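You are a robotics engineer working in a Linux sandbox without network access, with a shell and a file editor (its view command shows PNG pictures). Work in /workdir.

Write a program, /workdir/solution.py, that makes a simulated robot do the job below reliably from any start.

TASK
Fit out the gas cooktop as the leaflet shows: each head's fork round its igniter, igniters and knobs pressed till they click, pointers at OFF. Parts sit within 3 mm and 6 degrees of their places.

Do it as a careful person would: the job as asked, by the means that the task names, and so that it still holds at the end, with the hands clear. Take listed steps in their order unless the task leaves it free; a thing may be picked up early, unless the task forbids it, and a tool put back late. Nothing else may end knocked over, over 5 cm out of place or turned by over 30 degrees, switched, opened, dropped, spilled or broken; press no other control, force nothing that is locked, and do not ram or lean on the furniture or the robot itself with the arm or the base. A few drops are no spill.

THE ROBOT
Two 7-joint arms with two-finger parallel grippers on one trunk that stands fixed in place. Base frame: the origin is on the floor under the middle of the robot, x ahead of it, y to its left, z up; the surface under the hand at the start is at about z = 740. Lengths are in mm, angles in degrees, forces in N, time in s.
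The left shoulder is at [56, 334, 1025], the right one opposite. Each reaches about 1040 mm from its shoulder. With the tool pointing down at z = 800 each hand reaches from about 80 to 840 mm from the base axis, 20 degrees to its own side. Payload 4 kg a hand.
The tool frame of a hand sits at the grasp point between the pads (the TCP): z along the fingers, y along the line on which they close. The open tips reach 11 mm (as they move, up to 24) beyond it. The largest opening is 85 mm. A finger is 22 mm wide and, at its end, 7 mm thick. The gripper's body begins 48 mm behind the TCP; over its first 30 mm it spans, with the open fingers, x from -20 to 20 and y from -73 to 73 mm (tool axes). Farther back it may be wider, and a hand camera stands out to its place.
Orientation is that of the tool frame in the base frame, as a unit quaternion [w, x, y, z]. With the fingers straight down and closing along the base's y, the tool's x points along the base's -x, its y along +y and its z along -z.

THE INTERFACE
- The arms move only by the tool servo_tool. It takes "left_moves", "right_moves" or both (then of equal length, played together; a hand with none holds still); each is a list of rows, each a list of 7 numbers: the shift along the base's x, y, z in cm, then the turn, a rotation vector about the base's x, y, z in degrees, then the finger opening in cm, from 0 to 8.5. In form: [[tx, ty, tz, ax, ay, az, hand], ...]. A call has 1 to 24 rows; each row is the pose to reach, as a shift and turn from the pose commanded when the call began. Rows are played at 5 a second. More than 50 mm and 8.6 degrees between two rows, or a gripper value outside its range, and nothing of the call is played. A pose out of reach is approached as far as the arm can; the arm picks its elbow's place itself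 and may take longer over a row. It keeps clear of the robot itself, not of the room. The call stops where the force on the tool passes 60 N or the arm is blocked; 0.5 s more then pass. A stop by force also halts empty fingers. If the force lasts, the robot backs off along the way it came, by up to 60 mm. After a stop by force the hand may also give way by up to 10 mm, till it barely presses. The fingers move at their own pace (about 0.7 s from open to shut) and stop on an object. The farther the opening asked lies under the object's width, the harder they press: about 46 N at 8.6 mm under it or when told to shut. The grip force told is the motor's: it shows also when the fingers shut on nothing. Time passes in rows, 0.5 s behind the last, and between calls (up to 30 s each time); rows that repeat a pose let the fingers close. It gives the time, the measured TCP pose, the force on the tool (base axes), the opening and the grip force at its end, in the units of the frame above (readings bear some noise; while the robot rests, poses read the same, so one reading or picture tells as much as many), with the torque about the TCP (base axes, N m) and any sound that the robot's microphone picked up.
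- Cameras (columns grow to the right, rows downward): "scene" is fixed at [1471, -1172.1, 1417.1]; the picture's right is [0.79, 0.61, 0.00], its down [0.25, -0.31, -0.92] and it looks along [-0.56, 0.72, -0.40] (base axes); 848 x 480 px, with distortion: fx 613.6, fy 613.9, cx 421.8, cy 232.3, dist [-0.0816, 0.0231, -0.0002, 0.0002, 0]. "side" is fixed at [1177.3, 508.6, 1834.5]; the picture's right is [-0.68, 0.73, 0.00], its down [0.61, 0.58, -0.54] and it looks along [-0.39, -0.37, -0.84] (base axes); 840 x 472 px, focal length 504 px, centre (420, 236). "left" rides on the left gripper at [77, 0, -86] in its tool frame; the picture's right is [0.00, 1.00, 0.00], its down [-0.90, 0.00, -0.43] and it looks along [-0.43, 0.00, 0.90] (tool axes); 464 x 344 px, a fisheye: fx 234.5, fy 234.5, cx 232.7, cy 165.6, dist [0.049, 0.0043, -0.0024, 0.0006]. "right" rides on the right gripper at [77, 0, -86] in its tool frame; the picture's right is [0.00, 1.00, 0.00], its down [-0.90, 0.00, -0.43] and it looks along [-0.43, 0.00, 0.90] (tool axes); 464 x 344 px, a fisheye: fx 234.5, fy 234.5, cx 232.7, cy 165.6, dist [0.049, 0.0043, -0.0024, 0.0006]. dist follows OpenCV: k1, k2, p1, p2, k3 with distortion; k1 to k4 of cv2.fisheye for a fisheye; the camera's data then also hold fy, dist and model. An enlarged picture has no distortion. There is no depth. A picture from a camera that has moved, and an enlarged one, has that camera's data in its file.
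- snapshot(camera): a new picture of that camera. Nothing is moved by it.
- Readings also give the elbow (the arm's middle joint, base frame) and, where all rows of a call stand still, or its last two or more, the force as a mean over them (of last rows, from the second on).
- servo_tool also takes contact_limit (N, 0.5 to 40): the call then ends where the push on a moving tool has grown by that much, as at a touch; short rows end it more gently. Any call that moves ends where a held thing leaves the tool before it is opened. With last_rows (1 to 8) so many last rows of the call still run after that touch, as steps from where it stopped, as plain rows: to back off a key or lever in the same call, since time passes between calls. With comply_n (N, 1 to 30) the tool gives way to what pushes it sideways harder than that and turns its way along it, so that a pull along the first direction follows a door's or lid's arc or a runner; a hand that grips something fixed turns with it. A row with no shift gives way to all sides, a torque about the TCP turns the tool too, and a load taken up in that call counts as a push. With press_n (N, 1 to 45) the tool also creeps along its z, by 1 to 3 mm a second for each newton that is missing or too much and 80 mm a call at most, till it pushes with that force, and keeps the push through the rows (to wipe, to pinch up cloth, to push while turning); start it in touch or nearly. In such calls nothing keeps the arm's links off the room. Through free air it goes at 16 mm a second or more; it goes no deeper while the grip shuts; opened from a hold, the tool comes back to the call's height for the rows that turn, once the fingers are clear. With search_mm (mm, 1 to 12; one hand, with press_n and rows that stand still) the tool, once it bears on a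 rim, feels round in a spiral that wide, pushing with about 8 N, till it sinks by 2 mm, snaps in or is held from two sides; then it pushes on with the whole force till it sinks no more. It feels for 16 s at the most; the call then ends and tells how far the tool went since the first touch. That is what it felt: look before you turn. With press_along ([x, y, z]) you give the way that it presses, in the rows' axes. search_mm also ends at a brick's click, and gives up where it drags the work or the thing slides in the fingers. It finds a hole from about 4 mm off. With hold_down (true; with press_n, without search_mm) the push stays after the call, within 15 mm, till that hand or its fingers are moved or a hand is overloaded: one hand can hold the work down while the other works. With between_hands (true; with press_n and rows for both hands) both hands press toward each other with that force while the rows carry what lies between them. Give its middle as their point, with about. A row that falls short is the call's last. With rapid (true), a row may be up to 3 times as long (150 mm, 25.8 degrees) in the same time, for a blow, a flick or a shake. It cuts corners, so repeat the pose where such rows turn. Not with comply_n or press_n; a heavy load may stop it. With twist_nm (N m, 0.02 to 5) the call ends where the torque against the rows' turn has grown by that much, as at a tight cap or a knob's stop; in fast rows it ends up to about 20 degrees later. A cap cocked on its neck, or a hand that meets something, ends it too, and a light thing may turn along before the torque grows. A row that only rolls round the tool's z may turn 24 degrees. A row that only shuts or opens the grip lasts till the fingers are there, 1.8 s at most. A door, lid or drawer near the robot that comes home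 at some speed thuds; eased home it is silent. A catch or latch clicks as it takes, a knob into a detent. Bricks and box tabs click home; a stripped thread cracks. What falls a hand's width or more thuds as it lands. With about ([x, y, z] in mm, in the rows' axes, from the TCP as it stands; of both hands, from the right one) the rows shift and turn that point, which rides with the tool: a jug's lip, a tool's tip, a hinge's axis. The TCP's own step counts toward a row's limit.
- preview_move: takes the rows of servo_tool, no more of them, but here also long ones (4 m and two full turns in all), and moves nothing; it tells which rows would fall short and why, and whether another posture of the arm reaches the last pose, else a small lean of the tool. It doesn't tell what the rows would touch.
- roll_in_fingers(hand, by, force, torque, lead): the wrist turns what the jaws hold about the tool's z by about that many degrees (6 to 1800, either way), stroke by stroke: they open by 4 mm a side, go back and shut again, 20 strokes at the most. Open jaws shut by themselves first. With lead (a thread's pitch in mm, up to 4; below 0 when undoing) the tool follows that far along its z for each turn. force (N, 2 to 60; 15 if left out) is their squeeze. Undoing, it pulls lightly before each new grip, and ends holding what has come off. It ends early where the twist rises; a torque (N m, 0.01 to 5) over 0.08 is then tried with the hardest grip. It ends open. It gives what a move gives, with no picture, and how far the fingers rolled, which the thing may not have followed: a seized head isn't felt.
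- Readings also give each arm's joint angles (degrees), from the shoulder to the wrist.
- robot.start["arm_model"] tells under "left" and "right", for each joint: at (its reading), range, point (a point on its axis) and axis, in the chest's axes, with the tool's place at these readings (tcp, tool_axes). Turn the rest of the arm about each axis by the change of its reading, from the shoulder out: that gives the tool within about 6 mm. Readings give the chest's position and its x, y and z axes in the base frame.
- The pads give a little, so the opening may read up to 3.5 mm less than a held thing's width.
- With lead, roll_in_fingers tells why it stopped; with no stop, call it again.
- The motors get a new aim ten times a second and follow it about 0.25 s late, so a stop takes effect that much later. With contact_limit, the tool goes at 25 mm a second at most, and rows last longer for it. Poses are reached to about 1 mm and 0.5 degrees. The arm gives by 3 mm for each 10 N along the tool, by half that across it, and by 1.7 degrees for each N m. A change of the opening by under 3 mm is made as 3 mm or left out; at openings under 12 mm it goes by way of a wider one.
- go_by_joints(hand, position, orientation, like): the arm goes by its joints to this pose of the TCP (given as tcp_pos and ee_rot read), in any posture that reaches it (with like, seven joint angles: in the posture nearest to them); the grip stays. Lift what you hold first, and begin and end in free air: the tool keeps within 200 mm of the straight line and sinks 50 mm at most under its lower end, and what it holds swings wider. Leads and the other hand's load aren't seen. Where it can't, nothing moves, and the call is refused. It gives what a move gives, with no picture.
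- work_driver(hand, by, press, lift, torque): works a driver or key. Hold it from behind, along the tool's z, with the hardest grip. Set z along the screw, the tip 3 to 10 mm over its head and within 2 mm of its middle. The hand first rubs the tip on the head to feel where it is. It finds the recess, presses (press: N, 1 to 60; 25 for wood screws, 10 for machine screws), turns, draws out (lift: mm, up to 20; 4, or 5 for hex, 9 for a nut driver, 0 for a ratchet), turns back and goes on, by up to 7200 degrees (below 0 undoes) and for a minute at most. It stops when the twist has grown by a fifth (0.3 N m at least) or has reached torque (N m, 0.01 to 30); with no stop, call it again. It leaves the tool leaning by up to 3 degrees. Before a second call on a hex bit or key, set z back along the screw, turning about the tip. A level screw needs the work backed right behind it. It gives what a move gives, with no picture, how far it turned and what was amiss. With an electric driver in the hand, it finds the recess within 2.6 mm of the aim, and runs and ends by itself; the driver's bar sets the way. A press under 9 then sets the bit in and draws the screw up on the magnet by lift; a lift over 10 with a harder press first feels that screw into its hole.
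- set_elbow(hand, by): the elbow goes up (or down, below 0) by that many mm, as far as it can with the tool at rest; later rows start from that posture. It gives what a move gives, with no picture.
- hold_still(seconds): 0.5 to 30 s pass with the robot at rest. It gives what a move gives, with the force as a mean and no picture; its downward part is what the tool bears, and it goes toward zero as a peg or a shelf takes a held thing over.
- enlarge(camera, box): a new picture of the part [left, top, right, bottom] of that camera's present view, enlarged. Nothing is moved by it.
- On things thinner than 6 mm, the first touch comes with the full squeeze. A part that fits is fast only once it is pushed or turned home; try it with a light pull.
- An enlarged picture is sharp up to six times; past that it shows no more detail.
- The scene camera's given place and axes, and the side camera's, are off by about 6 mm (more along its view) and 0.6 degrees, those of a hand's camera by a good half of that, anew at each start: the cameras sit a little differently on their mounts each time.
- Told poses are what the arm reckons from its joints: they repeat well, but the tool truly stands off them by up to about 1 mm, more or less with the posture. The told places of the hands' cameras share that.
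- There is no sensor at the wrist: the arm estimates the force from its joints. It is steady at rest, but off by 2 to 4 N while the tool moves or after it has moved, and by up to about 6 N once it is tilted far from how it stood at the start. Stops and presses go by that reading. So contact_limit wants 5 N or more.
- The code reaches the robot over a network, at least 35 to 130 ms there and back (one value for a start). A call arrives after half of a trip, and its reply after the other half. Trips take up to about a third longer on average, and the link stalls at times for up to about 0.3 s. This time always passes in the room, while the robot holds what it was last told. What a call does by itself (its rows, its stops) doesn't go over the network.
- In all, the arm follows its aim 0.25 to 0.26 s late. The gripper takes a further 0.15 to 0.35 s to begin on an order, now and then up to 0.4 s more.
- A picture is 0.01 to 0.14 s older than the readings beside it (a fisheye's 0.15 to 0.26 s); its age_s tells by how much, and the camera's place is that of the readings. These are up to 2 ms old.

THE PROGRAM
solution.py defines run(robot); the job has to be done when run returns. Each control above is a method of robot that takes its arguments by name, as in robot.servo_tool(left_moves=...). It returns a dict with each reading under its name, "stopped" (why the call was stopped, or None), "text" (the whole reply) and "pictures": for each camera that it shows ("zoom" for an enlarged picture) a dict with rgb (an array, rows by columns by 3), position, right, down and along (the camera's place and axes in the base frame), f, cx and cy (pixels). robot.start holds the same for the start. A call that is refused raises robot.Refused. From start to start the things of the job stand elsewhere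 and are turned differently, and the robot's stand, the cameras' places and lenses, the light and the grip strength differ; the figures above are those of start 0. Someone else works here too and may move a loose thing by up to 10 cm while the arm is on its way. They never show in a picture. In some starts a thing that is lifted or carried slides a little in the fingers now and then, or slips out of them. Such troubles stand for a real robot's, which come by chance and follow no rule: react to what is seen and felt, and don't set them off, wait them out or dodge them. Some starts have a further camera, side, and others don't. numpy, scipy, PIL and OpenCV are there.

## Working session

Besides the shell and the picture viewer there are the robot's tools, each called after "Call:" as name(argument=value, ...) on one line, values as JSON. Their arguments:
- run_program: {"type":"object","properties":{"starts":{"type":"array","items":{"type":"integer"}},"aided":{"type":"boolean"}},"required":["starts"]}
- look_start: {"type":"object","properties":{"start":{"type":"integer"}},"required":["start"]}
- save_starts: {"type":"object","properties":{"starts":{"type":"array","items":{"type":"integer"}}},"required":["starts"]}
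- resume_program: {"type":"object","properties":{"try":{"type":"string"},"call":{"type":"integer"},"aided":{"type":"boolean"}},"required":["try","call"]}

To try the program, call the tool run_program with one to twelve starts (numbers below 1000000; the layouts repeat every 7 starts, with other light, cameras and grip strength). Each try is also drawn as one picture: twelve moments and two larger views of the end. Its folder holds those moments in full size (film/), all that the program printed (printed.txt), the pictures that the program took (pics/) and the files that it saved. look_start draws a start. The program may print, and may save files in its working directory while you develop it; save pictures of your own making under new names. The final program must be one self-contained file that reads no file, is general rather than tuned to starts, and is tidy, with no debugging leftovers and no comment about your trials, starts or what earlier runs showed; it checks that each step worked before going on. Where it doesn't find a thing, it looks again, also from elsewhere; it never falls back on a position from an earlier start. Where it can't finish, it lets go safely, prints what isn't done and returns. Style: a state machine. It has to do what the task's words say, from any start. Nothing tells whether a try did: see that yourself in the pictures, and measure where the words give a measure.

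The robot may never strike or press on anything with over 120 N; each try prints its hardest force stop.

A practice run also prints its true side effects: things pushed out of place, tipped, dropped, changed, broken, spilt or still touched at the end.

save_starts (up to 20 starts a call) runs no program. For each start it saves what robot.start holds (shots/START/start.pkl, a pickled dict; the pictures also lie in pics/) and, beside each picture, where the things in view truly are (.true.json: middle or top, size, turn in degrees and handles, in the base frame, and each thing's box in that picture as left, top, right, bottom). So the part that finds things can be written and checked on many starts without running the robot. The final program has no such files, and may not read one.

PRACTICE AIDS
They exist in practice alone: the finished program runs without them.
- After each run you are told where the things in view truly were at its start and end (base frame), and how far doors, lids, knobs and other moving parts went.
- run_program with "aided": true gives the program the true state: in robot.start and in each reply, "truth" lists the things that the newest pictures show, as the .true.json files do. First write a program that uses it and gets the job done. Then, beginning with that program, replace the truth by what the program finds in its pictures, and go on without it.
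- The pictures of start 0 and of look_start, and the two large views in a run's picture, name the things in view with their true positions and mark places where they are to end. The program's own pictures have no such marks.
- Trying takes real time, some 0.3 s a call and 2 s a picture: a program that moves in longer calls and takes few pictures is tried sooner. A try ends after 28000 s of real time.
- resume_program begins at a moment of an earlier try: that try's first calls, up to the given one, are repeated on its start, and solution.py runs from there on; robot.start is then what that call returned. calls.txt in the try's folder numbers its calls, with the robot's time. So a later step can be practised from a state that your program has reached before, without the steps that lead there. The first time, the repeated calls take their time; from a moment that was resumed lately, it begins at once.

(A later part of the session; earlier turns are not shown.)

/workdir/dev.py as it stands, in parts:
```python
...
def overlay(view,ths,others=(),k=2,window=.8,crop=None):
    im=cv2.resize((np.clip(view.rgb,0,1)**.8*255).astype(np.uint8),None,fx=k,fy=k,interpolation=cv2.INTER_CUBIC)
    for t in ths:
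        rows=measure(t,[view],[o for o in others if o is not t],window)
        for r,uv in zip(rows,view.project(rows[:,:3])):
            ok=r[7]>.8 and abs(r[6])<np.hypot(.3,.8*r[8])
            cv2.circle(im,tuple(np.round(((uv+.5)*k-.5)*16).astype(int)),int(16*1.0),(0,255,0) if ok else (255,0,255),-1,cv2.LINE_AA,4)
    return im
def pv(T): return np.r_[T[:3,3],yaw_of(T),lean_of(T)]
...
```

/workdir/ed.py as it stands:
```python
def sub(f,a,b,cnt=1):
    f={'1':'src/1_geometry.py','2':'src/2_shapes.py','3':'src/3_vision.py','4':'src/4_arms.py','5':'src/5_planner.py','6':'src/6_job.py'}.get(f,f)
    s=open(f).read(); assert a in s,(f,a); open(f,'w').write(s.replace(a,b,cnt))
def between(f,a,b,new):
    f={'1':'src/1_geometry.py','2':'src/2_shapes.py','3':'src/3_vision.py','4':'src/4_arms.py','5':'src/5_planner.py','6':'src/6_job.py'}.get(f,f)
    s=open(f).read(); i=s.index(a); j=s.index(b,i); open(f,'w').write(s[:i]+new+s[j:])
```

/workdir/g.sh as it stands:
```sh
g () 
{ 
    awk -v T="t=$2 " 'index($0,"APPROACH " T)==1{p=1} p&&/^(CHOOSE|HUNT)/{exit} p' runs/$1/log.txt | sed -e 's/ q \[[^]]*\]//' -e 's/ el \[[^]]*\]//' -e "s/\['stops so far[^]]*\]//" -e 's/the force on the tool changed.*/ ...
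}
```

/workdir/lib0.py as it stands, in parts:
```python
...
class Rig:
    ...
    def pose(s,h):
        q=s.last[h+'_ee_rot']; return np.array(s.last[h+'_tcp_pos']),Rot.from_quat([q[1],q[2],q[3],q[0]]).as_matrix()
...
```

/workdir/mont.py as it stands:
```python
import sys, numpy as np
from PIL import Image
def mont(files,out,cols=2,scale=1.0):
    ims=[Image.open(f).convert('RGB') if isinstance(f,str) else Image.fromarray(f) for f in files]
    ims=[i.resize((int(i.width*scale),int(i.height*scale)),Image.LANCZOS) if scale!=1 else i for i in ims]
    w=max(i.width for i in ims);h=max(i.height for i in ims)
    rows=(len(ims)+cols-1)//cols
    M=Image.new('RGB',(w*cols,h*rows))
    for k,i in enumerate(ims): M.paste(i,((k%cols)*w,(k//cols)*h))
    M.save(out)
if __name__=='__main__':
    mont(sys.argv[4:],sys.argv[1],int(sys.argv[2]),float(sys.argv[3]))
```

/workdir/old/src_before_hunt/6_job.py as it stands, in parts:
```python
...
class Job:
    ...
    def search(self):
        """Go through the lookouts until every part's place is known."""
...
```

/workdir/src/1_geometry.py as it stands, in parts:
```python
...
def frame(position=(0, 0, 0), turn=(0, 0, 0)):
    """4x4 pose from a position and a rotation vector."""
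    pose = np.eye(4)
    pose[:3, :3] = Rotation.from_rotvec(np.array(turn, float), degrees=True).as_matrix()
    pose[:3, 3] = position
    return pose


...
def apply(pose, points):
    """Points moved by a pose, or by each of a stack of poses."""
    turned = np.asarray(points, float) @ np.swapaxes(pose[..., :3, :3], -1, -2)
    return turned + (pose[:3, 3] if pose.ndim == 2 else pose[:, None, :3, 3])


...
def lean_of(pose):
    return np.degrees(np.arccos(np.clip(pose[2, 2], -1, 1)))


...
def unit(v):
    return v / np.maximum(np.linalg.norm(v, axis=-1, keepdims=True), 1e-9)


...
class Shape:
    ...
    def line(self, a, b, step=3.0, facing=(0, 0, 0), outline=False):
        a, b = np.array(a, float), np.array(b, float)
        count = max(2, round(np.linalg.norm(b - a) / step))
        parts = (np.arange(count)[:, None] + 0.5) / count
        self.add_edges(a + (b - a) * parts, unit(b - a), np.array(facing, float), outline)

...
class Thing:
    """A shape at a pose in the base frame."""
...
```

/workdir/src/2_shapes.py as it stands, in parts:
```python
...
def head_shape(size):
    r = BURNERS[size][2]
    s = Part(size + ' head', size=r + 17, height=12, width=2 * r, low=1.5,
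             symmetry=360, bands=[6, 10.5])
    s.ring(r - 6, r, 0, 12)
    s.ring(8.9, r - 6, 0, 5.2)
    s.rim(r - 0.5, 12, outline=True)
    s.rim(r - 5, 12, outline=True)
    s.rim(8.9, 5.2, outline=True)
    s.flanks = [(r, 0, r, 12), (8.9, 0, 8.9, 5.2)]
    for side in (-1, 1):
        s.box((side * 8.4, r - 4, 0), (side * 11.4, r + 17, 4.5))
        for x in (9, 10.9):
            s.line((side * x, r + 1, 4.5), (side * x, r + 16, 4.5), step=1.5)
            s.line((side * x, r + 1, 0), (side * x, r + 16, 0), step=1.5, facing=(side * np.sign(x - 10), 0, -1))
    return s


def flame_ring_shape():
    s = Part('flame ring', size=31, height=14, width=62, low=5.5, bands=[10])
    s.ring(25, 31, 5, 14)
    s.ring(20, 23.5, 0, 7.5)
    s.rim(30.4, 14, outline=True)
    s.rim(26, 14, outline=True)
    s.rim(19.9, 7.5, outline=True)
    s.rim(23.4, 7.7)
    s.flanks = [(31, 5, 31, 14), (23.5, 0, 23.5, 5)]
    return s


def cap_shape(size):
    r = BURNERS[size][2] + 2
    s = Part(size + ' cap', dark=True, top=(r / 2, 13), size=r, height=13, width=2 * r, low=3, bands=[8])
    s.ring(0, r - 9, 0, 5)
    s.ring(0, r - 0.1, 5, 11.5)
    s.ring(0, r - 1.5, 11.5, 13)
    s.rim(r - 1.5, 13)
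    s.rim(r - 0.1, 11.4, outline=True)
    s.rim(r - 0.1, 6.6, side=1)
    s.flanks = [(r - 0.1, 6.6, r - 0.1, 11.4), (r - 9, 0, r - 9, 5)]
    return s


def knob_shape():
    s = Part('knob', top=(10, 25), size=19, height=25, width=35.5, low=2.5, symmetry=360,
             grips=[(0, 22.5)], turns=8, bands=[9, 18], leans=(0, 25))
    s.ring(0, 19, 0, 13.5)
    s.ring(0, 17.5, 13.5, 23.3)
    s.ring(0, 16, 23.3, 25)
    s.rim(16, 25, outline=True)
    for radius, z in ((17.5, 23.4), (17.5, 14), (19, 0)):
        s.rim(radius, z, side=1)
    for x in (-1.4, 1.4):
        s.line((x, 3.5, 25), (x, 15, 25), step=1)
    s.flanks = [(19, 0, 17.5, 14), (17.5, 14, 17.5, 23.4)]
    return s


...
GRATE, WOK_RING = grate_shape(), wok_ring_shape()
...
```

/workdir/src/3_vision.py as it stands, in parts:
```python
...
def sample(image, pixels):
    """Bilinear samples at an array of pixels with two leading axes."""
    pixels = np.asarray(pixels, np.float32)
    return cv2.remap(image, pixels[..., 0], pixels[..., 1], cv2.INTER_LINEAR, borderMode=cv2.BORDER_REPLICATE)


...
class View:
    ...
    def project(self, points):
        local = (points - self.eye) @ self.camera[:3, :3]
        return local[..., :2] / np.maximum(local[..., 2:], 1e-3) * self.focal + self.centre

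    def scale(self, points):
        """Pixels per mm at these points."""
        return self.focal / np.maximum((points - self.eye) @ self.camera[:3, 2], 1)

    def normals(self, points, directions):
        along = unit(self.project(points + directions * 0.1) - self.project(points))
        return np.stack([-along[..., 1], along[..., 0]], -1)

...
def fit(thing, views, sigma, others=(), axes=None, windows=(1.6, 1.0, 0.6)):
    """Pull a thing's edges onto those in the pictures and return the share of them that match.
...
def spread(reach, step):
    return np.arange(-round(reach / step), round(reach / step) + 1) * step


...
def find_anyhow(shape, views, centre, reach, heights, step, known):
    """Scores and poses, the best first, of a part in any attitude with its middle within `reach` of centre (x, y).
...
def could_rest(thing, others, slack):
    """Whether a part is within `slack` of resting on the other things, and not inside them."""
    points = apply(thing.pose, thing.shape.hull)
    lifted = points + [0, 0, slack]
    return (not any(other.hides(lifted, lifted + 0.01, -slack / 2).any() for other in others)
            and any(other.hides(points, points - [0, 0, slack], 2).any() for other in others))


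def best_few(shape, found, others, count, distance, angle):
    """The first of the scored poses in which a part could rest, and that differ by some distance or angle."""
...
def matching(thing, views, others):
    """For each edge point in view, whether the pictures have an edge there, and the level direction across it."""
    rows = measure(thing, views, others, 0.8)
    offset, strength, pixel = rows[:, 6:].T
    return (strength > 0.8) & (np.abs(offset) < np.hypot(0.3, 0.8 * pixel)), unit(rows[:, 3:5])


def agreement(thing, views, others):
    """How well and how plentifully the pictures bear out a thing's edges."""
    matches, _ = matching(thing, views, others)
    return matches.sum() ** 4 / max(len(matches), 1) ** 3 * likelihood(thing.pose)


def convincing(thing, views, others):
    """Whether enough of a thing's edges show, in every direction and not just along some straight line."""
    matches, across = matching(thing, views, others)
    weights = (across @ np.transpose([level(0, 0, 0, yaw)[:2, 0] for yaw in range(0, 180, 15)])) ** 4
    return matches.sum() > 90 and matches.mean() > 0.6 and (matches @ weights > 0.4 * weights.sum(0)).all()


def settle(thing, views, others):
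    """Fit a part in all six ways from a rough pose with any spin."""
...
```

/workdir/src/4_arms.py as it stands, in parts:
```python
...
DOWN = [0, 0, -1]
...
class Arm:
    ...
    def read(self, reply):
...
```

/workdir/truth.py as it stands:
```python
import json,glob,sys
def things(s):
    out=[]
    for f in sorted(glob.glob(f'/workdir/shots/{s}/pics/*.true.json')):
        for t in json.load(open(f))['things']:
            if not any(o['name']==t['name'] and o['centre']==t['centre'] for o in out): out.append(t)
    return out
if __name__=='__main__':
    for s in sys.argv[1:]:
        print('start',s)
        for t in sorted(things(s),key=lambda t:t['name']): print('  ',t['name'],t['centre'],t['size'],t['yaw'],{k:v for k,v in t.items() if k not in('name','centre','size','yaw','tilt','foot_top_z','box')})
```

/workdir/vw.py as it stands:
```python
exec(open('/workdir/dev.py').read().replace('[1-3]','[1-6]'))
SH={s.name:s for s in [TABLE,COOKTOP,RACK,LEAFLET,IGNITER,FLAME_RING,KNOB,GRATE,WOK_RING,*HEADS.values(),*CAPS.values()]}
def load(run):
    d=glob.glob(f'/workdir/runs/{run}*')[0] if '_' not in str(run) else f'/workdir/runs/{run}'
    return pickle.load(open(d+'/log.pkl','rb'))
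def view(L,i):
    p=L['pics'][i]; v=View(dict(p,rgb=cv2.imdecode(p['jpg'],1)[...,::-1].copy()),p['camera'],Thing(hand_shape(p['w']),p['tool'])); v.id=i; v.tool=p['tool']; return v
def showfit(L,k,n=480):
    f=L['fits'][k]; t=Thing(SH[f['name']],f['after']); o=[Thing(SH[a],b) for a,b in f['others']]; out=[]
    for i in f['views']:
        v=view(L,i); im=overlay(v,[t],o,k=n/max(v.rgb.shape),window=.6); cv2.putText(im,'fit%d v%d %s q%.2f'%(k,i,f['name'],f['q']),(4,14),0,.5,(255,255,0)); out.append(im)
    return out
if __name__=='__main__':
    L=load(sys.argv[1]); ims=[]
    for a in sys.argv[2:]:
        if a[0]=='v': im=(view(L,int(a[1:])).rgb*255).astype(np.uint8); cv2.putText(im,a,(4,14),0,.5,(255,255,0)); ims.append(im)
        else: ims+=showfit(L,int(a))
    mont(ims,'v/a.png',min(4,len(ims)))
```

View /workdir/v/b.png

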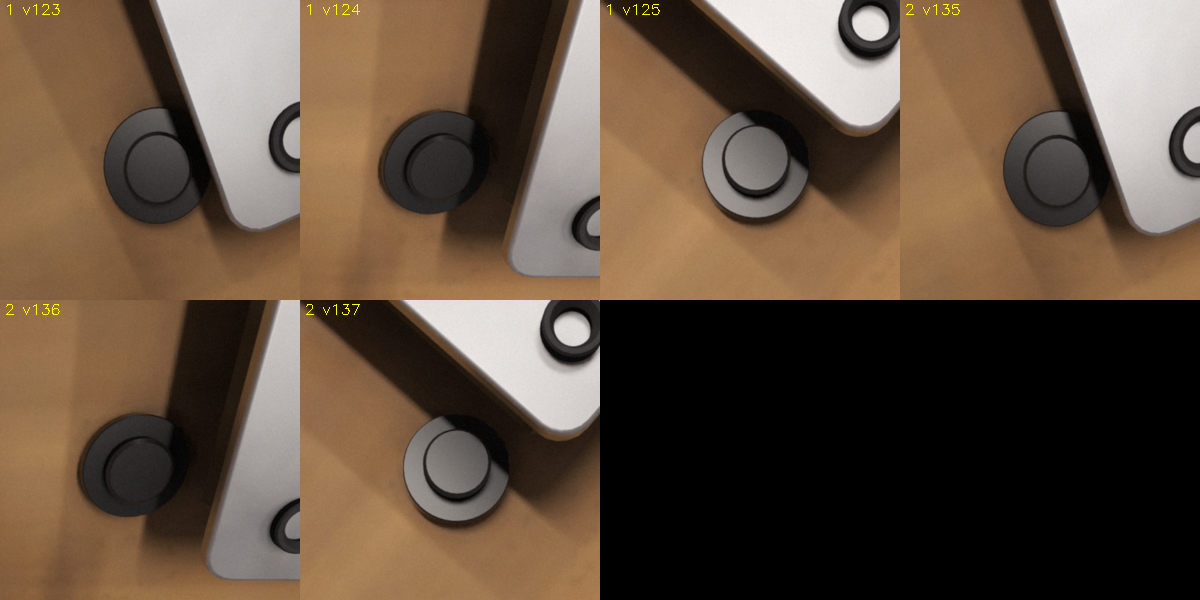

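View /workdir/v/a.png

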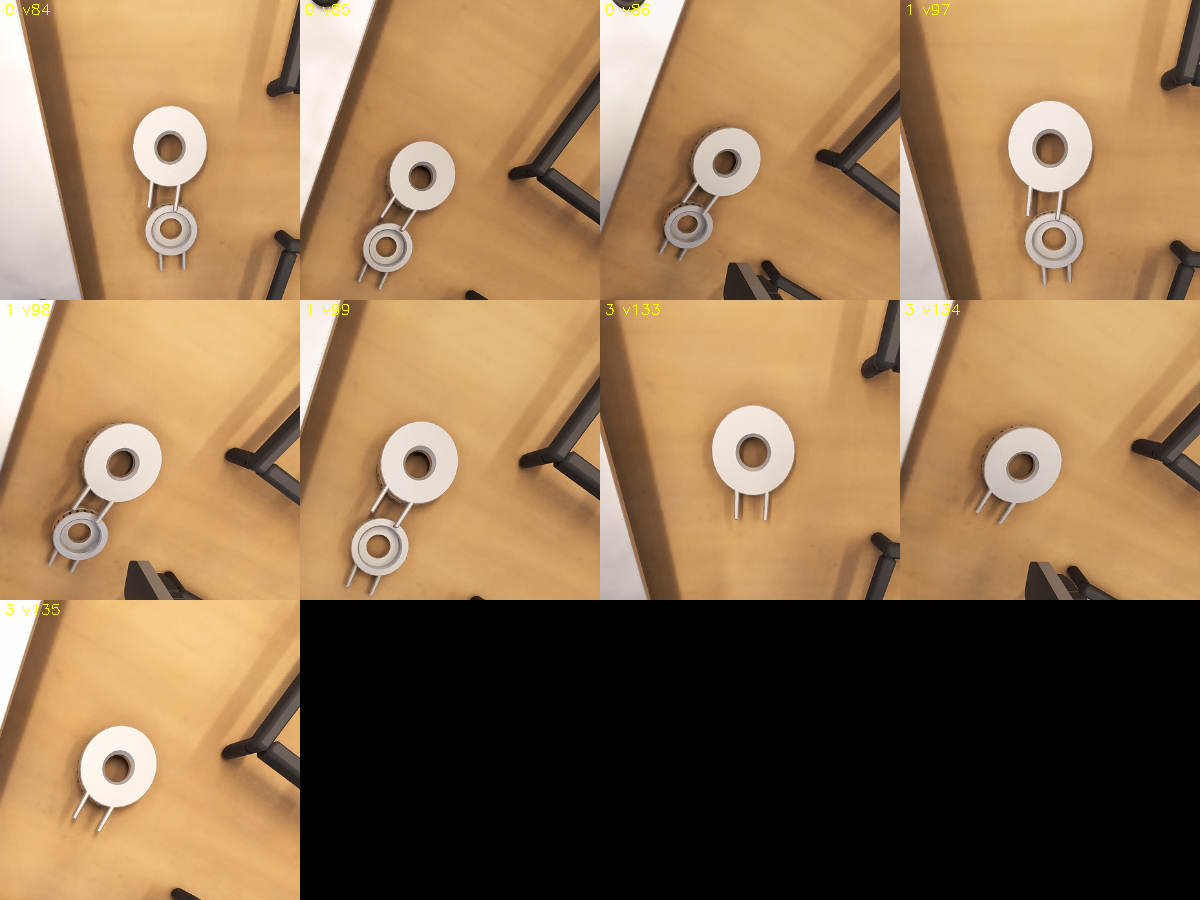

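```bash
cd /workdir && cat t38.py; cat dev.py | head -40; . ./g.sh; W=170 g 023_start116 282 12; grep -h "SLIP\|left the tool\|no longer" runs/023_start116/log.txt | cut -c200-600 | head -2
```

```text
import sys,os
A=sys.argv[1:]; sys.argv=['x']
from t32 import *
def solve(j,part,steps=8):
    print(part.shape.name,part.shape.middle(part.pose).round(),'axis',part.pose[:3,2].round(2),'near',[(t.shape.name,t.pose[:2,3].round().tolist()) for t in j.near(part,110) if t.shape not in(TABLE,LEAFLET)])
    for n in range(steps):
        t0=time.time(); m=min([j.best_move(part,s) for s in j.seats if s.shape is part.shape and not s.part],key=lambda m:m.cost)
        if not np.isfinite(m.cost): m=j.rescue(part)
        if not m: print('   STUCK'); return False
        j.move=m; a=m.part.pose@m.grasp; print('  ',m.part.shape.name,end='')
        if m.seat:
            b=j.place(m.seat,m.turn); print('   %s %s cost %.1f pick h%.0f t%.0f -> h%.0f t%.0f lean %.0f at'%(m.seat.name,m.arm.name,m.cost,heading_of(a),tilt_of(a),heading_of(b@m.grasp),tilt_of(b@m.grasp),lean_of(b)),b[:3,3].round(),'%.0fs'%(time.time()-t0),flush=True)
            if m.seat.name!='relay': return True
            play(j,False); m.seat.part=None
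            if lean_of(b)<75: return True
        else:
            print('   drag',m.arm.name,'cost %.1f h%.0f t%.0f'%(m.cost,heading_of(a),tilt_of(a)),m.stroke.round(),'%.0fs'%(time.time()-t0),flush=True); ax=unit(part.pose[:3,2]*[1,1,0]); al=ax*(ax@m.stroke); part.pose=shifted(part.pose,al+(m.stroke-al)/2 if part.shape is IGNITER else m.stroke)
CASES={'B':('019_start35',464,(738,224)),'C':('019_start35',1542,(686,229)),'F':('019_start37',657,(667,227)),'H':('019_start38',547,(776,325)),'I':('019_start40',940,(720,226))}
def scene(c):
    run,t,xy=CASES[c]; j=scene_at(run,t); j.rack.pose=level(740,275,740)
    if c=='C': [setattr(p,'pose',None) for p in j.parts if p.pose is not None and lean_of(p.pose)>45]
    return j,min([p for p in j.parts if p.pose is not None],key=lambda p:np.linalg.norm(p.pose[:2,3]-xy))
if __name__=='__main__':
    for c in A: print(c,end=' '); solve(*scene(c))
import glob,pickle,sys,time
import numpy as np, cv2
exec(''.join(open(f).read() for f in sorted(glob.glob('/workdir/src/[1-3]*.py'))))
from mont import mont
from truth import things
np.set_printoptions(precision=2,suppress=True,linewidth=200)
MOUNT0=frame((77,0,-85.5)); a=np.radians(25.5); MOUNT0[:3,:3]=np.array([[0,1,0],[-np.cos(a),0,-np.sin(a)],[-np.sin(a),0,np.cos(a)]]).T
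def told(p):
    R=np.array([p['right'],p['down'],p['along']],float).T; u,_,vt=np.linalg.svd(R); T=np.eye(4); T[:3,:3]=u@vt; T[:3,3]=p['position']; return T
def mk(p,mount=MOUNT0,w=None,hand=True):
    tool=told(p)@inverse(MOUNT0); v=View(p,tool@mount,Thing(hand_shape(w if w is not None else p.get('w',85)),tool) if hand else None); v.tool=tool; return v
def logs(run,s): return pickle.load(open(f'/workdir/runs/{run:03d}_start{s}/log.pkl','rb'))
def overlay(view,ths,others=(),k=2,window=.8,crop=None):
    im=cv2.resize((np.clip(view.rgb,0,1)**.8*255).astype(np.uint8),None,fx=k,fy=k,interpolation=cv2.INTER_CUBIC)
    for t in ths:
        rows=measure(t,[view],[o for o in others if o is not t],window)
        for r,uv in zip(rows,view.project(rows[:,:3])):
            ok=r[7]>.8 and abs(r[6])<np.hypot(.3,.8*r[8])
            cv2.circle(im,tuple(np.round(((uv+.5)*k-.5)*16).astype(int)),int(16*1.0),(0,255,0) if ok else (255,0,255),-1,cv2.LINE_AA,4)
    return im
def pv(T): return np.r_[T[:3,3],yaw_of(T),lean_of(T)]
def six(T): return np.r_[T[:3,3],Rotation.from_matrix(T[:3,:3]).as_rotvec(degrees=True)]
APPROACH t=282 real=436 relay / medium head / right lean 169 cost 20.7
 #188 307.2 r n26 [ 627. -274.7 850.7] h-61 t0 err [ 2.4 1.7 -0.5] 0.3 F [1.7, -1.4, 1.4] w 61.3 0.2 
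 #190 313.6 r n26 [ 648.3 -305.7 833.6] h-148 t3 err [-0.2 -0.4 0.4] 0.3 F [0.3, 0.6, 1.3] w 61.3 0.0 
 #191 316.1 r n9 [ 648. -305.3 833.5] h-148 t20 err [-0.5 -0. 0.3] 0.1 F [0.6, 0.2, 0.7] w 61.3 0.0 
 fit117 medium head v[87] q0.37 [ 655.5 -300.5 751.8 -57.8 169.2] 
 FORGET medium head [ 654. -301. 753. -58. 169.]
: the held thing left the tool; the commanded pose is now the measured one 
```

```bash
cd /workdir && cat t32.py; cat > t49.py <<'E'
import sys; A=sys.argv[1:]; sys.argv=['x']
exec(open('vw.py').read().split("if __name__")[0])
ims=[]
for a in A:
    run,k=a.split(':'); L=load(run); I=L['insp'][int(k)]; sh=SH[I['name']]; V=[view(L,i) for i in I['views']]; O=[Thing(SH[n],p) for n,p in I['things']]
    t=Thing(sh,I['pose']); print(a,pv(t.pose),agreement(t,V,O))
    ax=np.cross(t.pose[:3,2],DOWN); P=t.pose.copy(); P[:3,:3]=frame(turn=unit(ax)*(180-lean_of(P)))[:3,:3]@P[:3,:3]; t.pose=P
    fit(t,V,(3,3,3,.01,.01,5),O,windows=(2.5,1.6,1,.6)); print('   flat',pv(t.pose),agreement(t,V,O))
    for v in V:
        c=v.project(t.pose[:3,3]); h=int((sh.size+5)*v.scale(t.pose[:3,3])); k=420/(2*h); im=overlay(v,[t],O,k=k)
        x,y=(c*k).astype(int); ims.append(im[max(y-210,0):y+210,max(x-210,0):x+210])
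mont(ims,'v/a.png',3)
E
python3 t49.py 023_start117:1 023_start116:3
```

```text
import sys
exec(open('t12.py').read().split("if __name__")[0]); SH={s.name:s for s in [TABLE,COOKTOP,RACK,LEAFLET,IGNITER,FLAME_RING,KNOB,GRATE,WOK_RING,*HEADS.values(),*CAPS.values()]}
def rebuild(things,seated=()):
    r=R(); r.start=pickle.load(open(f'shots/0/start.pkl','rb')); j=Job(r)
    for a,b in things:
        if a in('cooktop','leaflet','rack','table'): getattr(j,a).pose=b
        else: next(p for p in j.parts if p.shape.name==a and p.pose is None).pose=b
    j.table.pose=level(0,0,j.cooktop.pose[2,3]-46)
    for s in j.seats:
        if s.name in seated: s.part=min([p for p in j.parts if p.shape is s.shape and p.pose is not None],key=lambda p:apart(p.pose,j.place(s)))
    kin(j); return j
def scene_at(run,t):
    L=pickle.load(open(f'runs/{run}/log.pkl','rb')); s=min(L['scenes'],key=lambda s:abs(s['t']-t)); return rebuild(s['things'],s['seated'])
if __name__=='__main__':
    j=scene_at('015_start33',164); part=next(p for p in j.parts if p.pose is not None and lean_of(p.pose)>45)
    print([j.place(s)[:3,3].round() for s in j.free_spots(part)])
    for n in range(4):
        t0=time.time(); m=j.move=j.rescue(part); print(m.cost,lean_of(j.place(m.seat)),'%.1fs'%(time.time()-t0)); play(j); m.seat.part=None
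        if lean_of(part.pose)<45: break
023_start117:1 [506.17 225.22 751.78  35.85 171.59] 81.65848820522929
   flat [505.9  226.18 752.75 113.68 180.  ] 74.28687113702624
023_start116:3 [ 645.25 -304.28  750.94  140.53  176.94] 133.10665769857744
   flat [ 645.11 -303.96  750.45 -132.67  180.  ] 77.30945697455468
```

View /workdir/v/a.png

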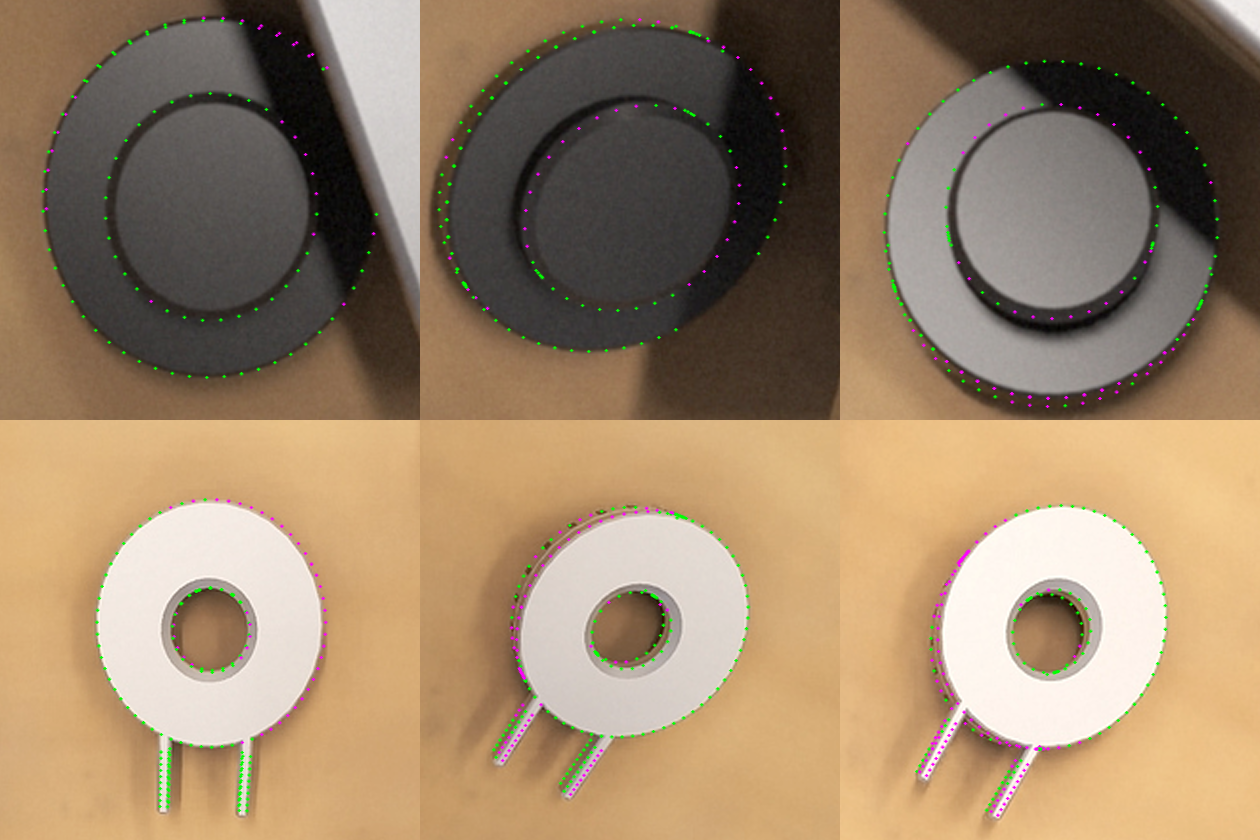

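```bash
cd /workdir && grep -H "INSPECT.*True" runs/*/log.txt | sed -e 's/runs.//' -e 's/.log.txt://' | python3 -c "
import sys,re,collections
seen=collections.Counter()
for l in sys.stdin:
    m=re.search(r'(\S+)\s+INSPECT(\d+) ([a-z ]+) \[.*True \[([^\]]*)\]',l); v=[float(x) for x in m[4].split()]
    if v[4]>110:
        seen[m[1],m[3]]+=1
        if seen[m[1],m[3]]<3: print(m[1]+':'+m[2],m[3],v,l.split('|')[-1].strip()[:60] if '|' in l else '')
"; cat dropbuild.sh; ls exp; grep -c "left the tool" runs/0{13,15,22,23}*/log.txt | awk -F: '{printf "%s ",$2}'
```

```text
019_start35:41 knob [732.0, -61.9, 811.7, 41.8, 174.6] vs truth [-84.    3.4  -3.7] yaw -46.2 tilt 0
019_start38:44 flame ring [639.3, 288.1, 759.7, 7.3, 166.5] vs truth [-2.2  0.8 -2.1] yaw -1.7 tilt 164
019_start38:55 small cap [571.0, 298.0, 752.2, -90.2, 179.6] vs truth [ 69.9  18.  -20.3] yaw 0.8 tilt 0
020_start43:4 igniter [702.7, 277.3, 788.9, 29.7, 179.9] vs truth [-82.4   2.3   9.4] yaw -0.3 tilt 0
020_start43:5 igniter [722.3, -107.8, 819.8, 173.0, 179.9] vs truth [  10.3 -224.8   -0.7] yaw 2.0 tilt 0
021_start50:1 medium cap [557.5, 301.3, 752.4, 34.2, 178.4] vs truth [ 0.4 -0.6 -0.1] yaw 1.2 tilt 180
021_start51:3 small cap [711.7, 154.5, 798.9, -115.2, 174.3] vs truth [-1.9  1.9  0.4] yaw -0.2 tilt 180
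023_start114:0 medium cap [587.4, 245.9, 752.1, -63.3, 176.7] 
023_start114:1 medium cap [587.3, 245.1, 753.6, 117.7, 178.5] 
023_start116:0 medium head [653.8, -301.1, 753.3, -57.8, 169.2] 
023_start116:1 medium head [653.2, -300.7, 751.2, 106.9, 169.5] 
023_start117:1 small cap [506.2, 225.2, 751.8, 35.9, 171.6] 
023_start117:2 small cap [506.3, 224.9, 751.1, 4.9, 170.6] 
#!/bin/bash
cd /workdir; cat src/[1-9]*.py hook.py exp/drop.py > solution.py; python3 -m py_compile solution.py && wc -l solution.py
drop.py
e1.py
e2.py
e3.py
e4.py
e5.py
head.py
hunt_v.py
igdrop.py
0 0 0 0 1 0 0 0 0 0 1 0 0 0 0 0 0 0 0 0 0 1 0 3 2 0 0 1 0 3 0 1 1 
```

```bash
cd /workdir && cat exp/drop.py; cat > t50.py <<'E'
import sys; A=sys.argv[1:]; sys.argv=['x']
exec(open('vw.py').read().split("if __name__")[0])
# edge evidence over (r,z) in the part's frame
ims=[]
for a in A:
    run,ks=a.split(':'); L=load(run); tot=0
    for k in ks.split(','):
        I=L['insp'][int(k)]; sh=SH[I['name']]; V=[view(L,i) for i in I['views']]; O=[Thing(SH[n],p) for n,p in I['things']]
        t=Thing(sh,I['pose'])
        if lean_of(t.pose)>169:
            ax=np.cross(t.pose[:3,2],DOWN); P=t.pose.copy(); P[:3,:3]=frame(turn=unit(ax)*(180-lean_of(P)))[:3,:3]@P[:3,:3]; t.pose=P
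            fit(t,V,(3,3,3,.01,.01,5),O,windows=(2.5,1.6,1,.6))
        print(a,k,pv(t.pose))
        Rr=np.arange(3,sh.size+3,.1); Z=np.arange(-4,sh.height+3,.2); ang=np.radians(np.arange(0,360,6)); M=np.zeros((len(Z),len(Rr)))
        for v in V:
            l=cv2.GaussianBlur(v.lab,(0,0),.5); gx=cv2.Sobel(l,cv2.CV_32F,1,0,scale=1/8)[...,0]; gy=cv2.Sobel(l,cv2.CV_32F,0,1,scale=1/8)[...,0]
            for i,z in enumerate(Z):
                pts=np.stack([Rr[:,None]*np.cos(ang),Rr[:,None]*np.sin(ang),z+0*Rr[:,None]*ang],-1); d=np.stack([-np.sin(ang),np.cos(ang),0*ang],-1)@t.pose[:3,:3].T
                W=apply(t.pose,pts.reshape(-1,3)).reshape(pts.shape); n=v.normals(W,d); px=v.project(W); g=np.abs(sample(gx,px)*n[...,0]+sample(gy,px)*n[...,1]); M[i]+=(g/(g+2)).mean(1)
        tot=tot+M
    from scipy.ndimage import maximum_filter
    pk=np.argwhere((tot==maximum_filter(tot,(15,9)))&(tot>.55*tot.max())); print(sh.name,[(round(Rr[j],1),round(Z[i],1),round(tot[i,j]/tot.max(),2)) for i,j in pk])
E
python3 t50.py 023_start117:1,2,3,4,9,10 023_start114:0,1,2 021_start50:1 021_start51:3 023_start116:3,4,5 019_start38:44 019_start35:41 | sed 's/np.float64//g'
```

```text
# ======== drop experiment
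import random
_rng=random.Random(); _P={'igniter':.45,'grate':.35,'wok ring':.6,'flame ring':.6,'knob':.35}
_carry=Job.carry
def carry(self):
    move,arm,part=self.move,self.move.arm,self.move.part
    if self.tries[part]>1 or _rng.random()>_P.get(part.shape.name,.35): return _carry(self)
    follow=arm.follow
    def dropping(poses,step=45.0):
        del arm.follow
        rows=[];last=arm.pose
        for p in poses: rows+=leg(last,p,step); last=p
        n=_rng.randrange(len(rows)); rows=(rows+[last]*4)[:n+4]
        if len(rows)>24: arm.servo(rows[:-12]); n-=len(rows)-12; rows=rows[-12:]
        R=[np.r_[(p-arm.pose)[:3,3]/10,turn_between(arm.pose,p),0 if i<n else min(8.5,part.shape.width/10+2)].tolist() for i,p in enumerate(rows)]
        arm.read(self.robot.servo_tool(**{arm.name+'_moves':R})); arm.width=min(85,part.shape.width+20)
        _log('DROP',part.shape.name,'from',_pv(rows[n+1]@move.held).round(0)); return False
    arm.follow=dropping
    try: return _carry(self)
    finally: arm.__dict__.pop('follow',None)
Job.carry=carry
_finish=Job.finish
def finish(self):
    step=next(([s for s in step if not s.part] for step in self.steps if not all(s.part for s in step)),[])
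    if not step or self.leaflet.pose is None: return _finish(self)
    _log('GIVEUP',[s.name for s in step],[(p.shape.name,None if p.pose is None else _pv(p.pose).round(),self.tries[p]) for p in self.loose() if p.shape in [s.shape for s in step]])
    dead=step
    for _ in range(2): dead=dead+[s for s in self.seats if s.under in dead and s not in dead]
    self.steps=[[s for s in st if s not in dead] for st in self.steps]; self.seats=[s for s in self.seats if s not in dead]
    return self.choose_move
Job.finish=finish
_forget2=Job.forget
def forget(self,part): _forget2(self,part); self.unsearched[part]=self.unsearched[part][:29]
Job.forget=forget
_hunt=Job.hunt
def hunt(self):
    for p in self.parts:
        if p.pose is None and 0<len(self.unsearched[p])<len(SEARCH_SPOTS)-7: self.unsearched[p]=[]
    return _hunt(self)
Job.hunt=hunt
023_start117:1,2,3,4,9,10 1 [505.9  226.18 752.75 113.68 180.  ]
023_start117:1,2,3,4,9,10 2 [505.82 226.01 752.47 108.74 180.  ]
023_start117:1,2,3,4,9,10 3 [505.95 226.16 752.64 122.6  180.  ]
023_start117:1,2,3,4,9,10 4 [505.84 226.11 752.63  65.83 180.  ]
023_start117:1,2,3,4,9,10 9 [505.52 226.67 752.65 -84.87 180.  ]
023_start117:1,2,3,4,9,10 10 [505.78 241.39 752.16  94.99 180.  ]
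small cap [((12.7), (0.2), (1.0)), ((14.1), (2.2), (0.81)), ((14.5), (4.8), (0.83)), ((23.0), (6.6), (0.85))]
023_start114:0,1,2 0 [587.26 245.96 752.74 -37.84 180.  ]
023_start114:0,1,2 1 [587.36 245.29 753.8  117.49 180.  ]
023_start114:0,1,2 2 [ 586.41  246.53  753.95 -125.81  180.  ]
medium cap [((18.6), (-2.6), (0.63)), ((17.7), (0.0), (0.84)), ((19.5), (4.8), (0.76)), ((28.0), (6.4), (1.0))]
021_start50:1 1 [557.44 301.32 752.78 -14.56 180.  ]
medium cap [((17.7), (1.0), (0.8)), ((19.2), (1.8), (0.71)), ((19.3), (5.2), (0.73)), ((28.0), (6.8), (1.0))]
021_start51:3 3 [712.4  153.64 799.3  134.8  180.  ]
small cap [((12.7), (-0.2), (0.81)), ((13.2), (4.4), (0.58)), ((14.5), (4.4), (0.78)), ((22.5), (5.2), (0.97)), ((23.2), (7.4), (1.0)), ((13.4), (8.6), (0.62))]
023_start116:3,4,5 3 [ 645.11 -303.96  750.45 -132.67  180.  ]
023_start116:3,4,5 4 [ 644.57 -303.52  750.21 -107.3   180.  ]
023_start116:3,4,5 5 [ 644.71 -303.5   750.31 -118.38  180.  ]
medium head [((10.9), (-1.4), (0.97)), ((25.5), (-0.8), (1.0)), ((9.0), (4.0), (0.98))]
019_start38:44 44 [639.29 288.09 759.72   7.34 166.5 ]
flame ring [((19.7), (-1.0), (1.0)), ((23.5), (0.0), (0.82)), ((25.1), (3.4), (0.78)), ((19.1), (3.8), (0.71)), ((22.3), (4.4), (0.56)), ((30.5), (6.0), (0.94)), ((19.5), (6.2), (0.69)), ((22.3), (12.2), (0.65)), ((23.0), (13.0), (0.65))]
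019_start35:41 41 [731.7  -62.18 811.   116.05 180.  ]
knob [((18.6), (-1.4), (1.0)), ((5.0), (-1.2), (0.87)), ((3.3), (0.8), (0.75)), ((3.0), (5.2), (0.65)), ((19.8), (7.0), (0.68)), ((3.0), (10.8), (0.62))]
```

```bash
cd /workdir && python3 - <<'E'
from ed import *
sub('2','''    s.flanks = [(r, 0, r, 12), (8.9, 0, 8.9, 5.2)]
''','''    s.flanks = [(r - 0.4, 0, r, 12), (10.9, 0, 8.9, 2)]
''')
sub('2','''        for x in (9, 10.9):
            s.line((side * x, r + 1, 4.5), (side * x, r + 16, 4.5), step=1.5)
            s.line((side * x, r + 1, 0), (side * x, r + 16, 0), step=1.5, facing=(side * np.sign(x - 10), 0, -1))
''','''        for out in (-side, side):
            top, bottom = side * 9.95 + out * 0.95, side * 9.95 + out * 1.35
            s.line((top, r + 1, 4.5), (top, r + 16, 4.5), step=1.5, facing=(3 * out, 0, 1))
            s.line((bottom, r + 1, 0), (bottom, r + 16, 0), step=1.5, facing=(out, 0, -1))
''')
sub('2','''(r - 9, 0, r - 9, 5)]''','''(r - 10.3, 0, r - 8.7, 2), (r - 8.6, 5, r - 8.7, 2)]''')
sub('2','''(17.5, 14, 17.5, 23.4)]''','''(17.5, 14, 17.5, 23.4), (5, 0, 3.3, 2)]''')
sub('2','''    s.flanks = [(31, 5, 31, 14), (23.5, 0, 23.5, 5)]''','''    s.flanks = [(30.6, 6, 31, 14), (23.5, 0, 23.5, 5), (19.8, 0, 19.8, 2)]''')
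E
cat > t51.py <<'E'
import sys; A=sys.argv[1:]; sys.argv=['x']
exec(open('vw.py').read().split("if __name__")[0])
for a in A:
  run,ks=a.split(':'); L=load(run)
  for k in ks.split(','):
    I=L['insp'][int(k)]; shape=SH[I['name']]; views=[view(L,i) for i in I['views']]; others=[Thing(SH[n],p) for n,p in I['things']]; spot=I['spot']; t0=time.time()
    found = find_anyhow(shape, views, spot[:2], 22, spot[2] + spread(24, 6), 2 if shape is GRATE else 0.8, others)
    trials = [settle(Thing(shape, pose), views, others) for _, pose in best_few(shape, found, others, 20, 3, 12)]
    trials = [trial for trial in trials if could_rest(trial, others, 4) and convincing(trial, views, others)]
    trials.sort(key=lambda trial: -agreement(trial, views, others))
    print(run,k,shape.name,'was',pv(I['pose']).round(1) if I['pose'] is not None else None,'now',*['%s y%.0f a%.0f m%.2f'%(pv(t.pose)[[0,1,2,4]].round(1),np.degrees(np.arctan2(t.pose[1,1],t.pose[0,1])),agreement(t,views,others),matching(t,views,others)[0].mean()) for t in trials[:2]],'%.0fs'%(time.time()-t0),flush=True)
E
python3 t51.py 023_start117:1,2,3,9 023_start114:0,1,2 021_start50:1 021_start51:3 023_start116:0,1,2,3,5,6,8 019_start38:44 019_start35:41
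```

```text
023_start117 1 small cap was [506.2 225.2 751.8  35.9 171.6] now [505.9 226.1 752.8 179.2] y93 a146 m0.78 [505.9 226.1 752.8 179.1] y-146 a139 m0.77 6s
023_start117 2 small cap was [506.3 224.9 751.1   4.9 170.6] now [505.9 225.9 752.6 179.3] y92 a138 m0.77 [505.9 225.9 752.6 179.4] y-146 a135 m0.77 6s
023_start117 3 small cap was [506.  225.3 751.   28.1 170.9] now [505.9 226.1 752.4 178.6] y-26 a147 m0.78 [505.9 226.1 752.4 178.6] y95 a139 m0.77 7s
023_start117 9 small cap was [ 505.6  226.5  752.4 -103.9  178.1] now [505.5 226.5 752.2 178.5] y91 a169 m0.81 [505.5 226.5 752.2 178.5] y-143 a168 m0.81 7s
023_start114 0 medium cap was [587.4 245.9 752.1 -63.3 176.7] now [587.2 245.9 752.9 179.6] y91 a268 m0.87 [587.2 245.9 753.  179.8] y89 a260 m0.87 8s
023_start114 1 medium cap was [587.3 245.1 753.6 117.7 178.5] now [587.3 245.6 753.3 179.7] y-32 a253 m0.86 [587.3 245.5 753.4 179.6] y89 a210 m0.82 8s
023_start114 2 medium cap was [ 586.4  246.4  753.8 -166.   179.1] now [586.3 246.8 753.3 179.4] y-31 a215 m0.82 [586.4 246.6 753.9 179.7] y89 a198 m0.81 7s
021_start50 1 medium cap was [557.5 301.3 752.4  34.2 178.4] now [557.4 301.4 752.3 179.3] y90 a308 m0.88 [557.4 301.6 752.1 179.2] y153 a306 m0.88 8s
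021_start51 3 small cap was [ 711.7  154.5  798.9 -115.2  174.3] now [712.5 153.6 799.5 179.3] y34 a215 m0.85 [712.6 153.5 799.8 178.9] y-91 a214 m0.85 7s
023_start116 0 medium head was [ 653.8 -301.1  753.3  -57.8  169.2] now [ 653.5 -301.2  754.9  173.6] y173 a125 m0.73 [ 653.6 -301.2  754.9  173.3] y173 a121 m0.72 23s
023_start116 1 medium head was [ 653.2 -300.7  751.2  106.9  169.5] now [ 653.8 -301.5  753.9  175.1] y173 a195 m0.82 [ 653.8 -301.4  754.1  174.7] y173 a189 m0.81 24s
023_start116 2 medium head was [ 659.1 -303.9  750.5  137.5  176.9] now [ 659.  -303.5  751.4  179.1] y177 a218 m0.84 [ 659.  -303.5  751.4  179. ] y177 a217 m0.84 22s
023_start116 3 medium head was [ 645.2 -304.3  750.9  140.5  176.9] now [ 645.2 -303.9  751.7  178.8] y177 a201 m0.82 [ 645.2 -303.9  751.7  178.8] y177 a199 m0.82 24s
023_start116 5 medium head was [ 644.9 -303.8  749.3  169.8  174.6] now [ 644.6 -303.4  751.   179.4] y177 a143 m0.75 [ 644.6 -303.4  751.   179. ] y177 a143 m0.74 22s
023_start116 6 medium head was [ 644.6 -303.2  749.6  -91.9  178.2] now [ 644.5 -303.3  750.7  179.6] y177 a217 m0.83 [ 644.5 -303.3  750.7  179.8] y177 a210 m0.82 21s
023_start116 8 medium head was [ 633.  -303.4  749.7 -150.3  169.4] now [ 632.5 -303.1  752.   179.3] y178 a203 m0.81 [ 632.5 -303.1  752.   179.5] y178 a201 m0.81 22s
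019_start38 44 flame ring was [639.3 288.1 759.7   7.3 166.5] now [639.4 287.9 760.8 164.6] y28 a283 m0.80 [639.4 287.9 760.8 164.7] y89 a275 m0.80 9s
019_start35 41 knob was [732.  -61.9 811.7  41.8 174.6] now [731.9 -62.1 811.9 174.9] y-178 a81 m0.77 [731.9 -62.2 811.8 174.8] y29 a81 m0.77 19s
```

```bash
cd /workdir && sed -i 's/facing=(3 \* out, 0, 1))/facing=(out, 0, 2))/' src/2_shapes.py && cat t12.py; cat t39.py | head -50
```

```text
exec(open('/workdir/dev.py').read().replace('[1-3]','[1-6]'))
TN={'pan grate':GRATE,'burner knob':KNOB,'wok ring':WOK_RING,'flame ring':FLAME_RING,'igniter':IGNITER,**{k+' burner head':HEADS[k] for k in BURNERS},**{k+' burner cap':CAPS[k] for k in BURNERS}}
LEAF={0:(394,-75),1:(398,3),2:(419,-26),3:(400,0),4:(420,-27),5:(425,-120),6:(423,34)}
class R: pass
def world(s):
    r=R(); r.start=pickle.load(open(f'shots/{s}/start.pkl','rb')); j=Job(r)
    for t in things(s):
        if t['name']=='gas cooktop': j.cooktop.pose=level(*t['centre'][:2],786,t['yaw']); continue
        sh=TN[t['name']]; p=next(p for p in j.parts if p.shape is sh and p.pose is None)
        p.pose=level(*t['centre'][:2],746.5 if sh is IGNITER else 740,t['yaw'])@level(0,-8.5 if 'head' in sh.name else 0,0)
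    for p in j.parts:
        if p.pose is None: p.pose=level(695,275,746.5) if p.shape is IGNITER else level(790,440,740,110)
    j.rack.pose=level(740,275,740); j.leaflet.pose=level(LEAF[s][0]+15,LEAF[s][1],740,90)
    return j
def kin(j):
    """make the arms move kinematically"""
    for arm in j.arms:
        def servo(poses,arm=arm,**o):
            q=arm.joints.astype(float); arm.least=getattr(arm,'least',1e3)
            for row in list(poses)+[poses[-1]]*2:
                tool,pts,ax=arm.chain(q); S=np.c_[np.cross(ax,tool[:3,3]-pts)/1000,ax]; e=np.r_[(row-tool)[:3,3]/1000,np.radians(turn_between(tool,row))]
                q=q+np.degrees(S@np.linalg.solve(S.T@S+1e-4*np.eye(6),e)); arm.least=min(arm.least,arm.room(pts[[3]],pts[[5]])[0])
            arm.joints=q; arm.pose=arm.chain(q)[0]; arm.stopped=None; return True
        def unfold(pose,arm=arm,quiet=False):
            if not quiet: print('     UNFOLD',arm.name,(arm.joints-READY_JOINTS).round())
            arm.joints=np.array(READY_JOINTS,float); arm.servo([pose]*3); return True
        arm.servo=servo; arm.unfold=unfold; unfold(j.home(arm),quiet=True); arm.least=1e3
def play(j,verbose=True):
    m=j.move; arm=m.arm; a=m.part.pose@m.grasp; arm.least=1e3; arm.opening=arm.width=min(85,m.part.shape.width+PLAY); ok=[j.travel(arm,raised(a,LOOK))]; ok+=[arm.follow([a])]; qa=arm.joints
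    b=j.goal(); arm.opening=0; arm.width=m.part.shape.width; arm.follow([raised(a,20)]); ok+=[j.travel(arm,raised(b,m.seat.entry+30),m.part)]; ok+=[arm.follow([b])]; qb=arm.joints; arm.follow([raised(b,LOOK)])
    if verbose or not all(ok): print('  %-14s %-10s %-5s cost %.1f tilt %2.0f %2.0f head %4.0f %4.0f'%(m.seat.name,m.part.shape.name[-10:],arm.name,m.cost,tilt_of(a),tilt_of(b),heading_of(a),heading_of(b)),a[:3,3].round(),'J3 %.0f J6 %.0f %.0f room %.0f'%(qb[2],qa[5],qb[5],arm.least),'' if all(ok) else ok)
    m.part.pose=j.place(m.seat,m.turn); m.seat.part=m.part; return all(ok)
if __name__=='__main__':
  for s in map(int,sys.argv[1:]):
    j=world(s); kin(j); print('start',s,j.arms[0].joints.round(),j.arms[1].joints.round()); t0=time.time(); n=0; least=1e3
    for k in range(25):
        if j.choose_move()!=j.approach: break
        play(j,len(sys.argv)<3); n+=1; least=min(least,j.move.arm.least)
    print([s.name for s in j.seats if not s.part],n,'moves, least room %.0f, %.0fs'%(least,time.time()-t0))
import sys; A=sys.argv[1:]; sys.argv=['x']
from t34 import *
import time
# run, hunt views, insp index for things, true middle
C=[('36',(54,55),1,(659,202,803)),('35',(37,38),3,None),('33',(138,139),21,None),('33',(158,159),23,None),('35',(92,93),9,None),('36',(133,134),23,None),('37',(47,48),1,None),
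('36',(165,166),24,(537,46,792)),('40',(107,108),2,None),('38',(327,328),55,None),('38',(190,191),44,None),('38',(63,64),12,None),('37',(123,124),33,None)]
def ranks(n):
    run,hv,k,true=C[n]; L=load('019_start'+run); shape,spot,_,others,I=case(L,k)
    others=[o for o in others if o.shape is not RACK]+[Thing(RACK,level(740,275,740))]
    true=np.array(true if true else shape.middle(I['pose'])); views=[view(L,i) for i in hv]; spot=true+[40,-30,0]; found=[]; t0=time.time()
    for shift in itertools.product(spread(80,80),repeat=2):
        tile=find_anyhow(shape,views,spot[:2]+shift,40,740+np.arange(5,115,9),1.25,others); found+=best_few(shape,tile,others,3,25,180)
    found.sort(key=lambda f:-f[0]); F=best_few(shape,found,others,8,25,180)
    print(n,run,shape.name,true.round(),[int(v.shows(true[None])[0]) for v in views],' '.join(('*%.1f*' if np.linalg.norm((shape.middle(p)-true)[:2])<20 else '%.1f')%s for s,p in F),'| top',shape.middle(F[0][1]).round(),'%.0fs'%(time.time()-t0),flush=True)
if __name__=='__main__':
    for n in map(int,A): ranks(n)
```

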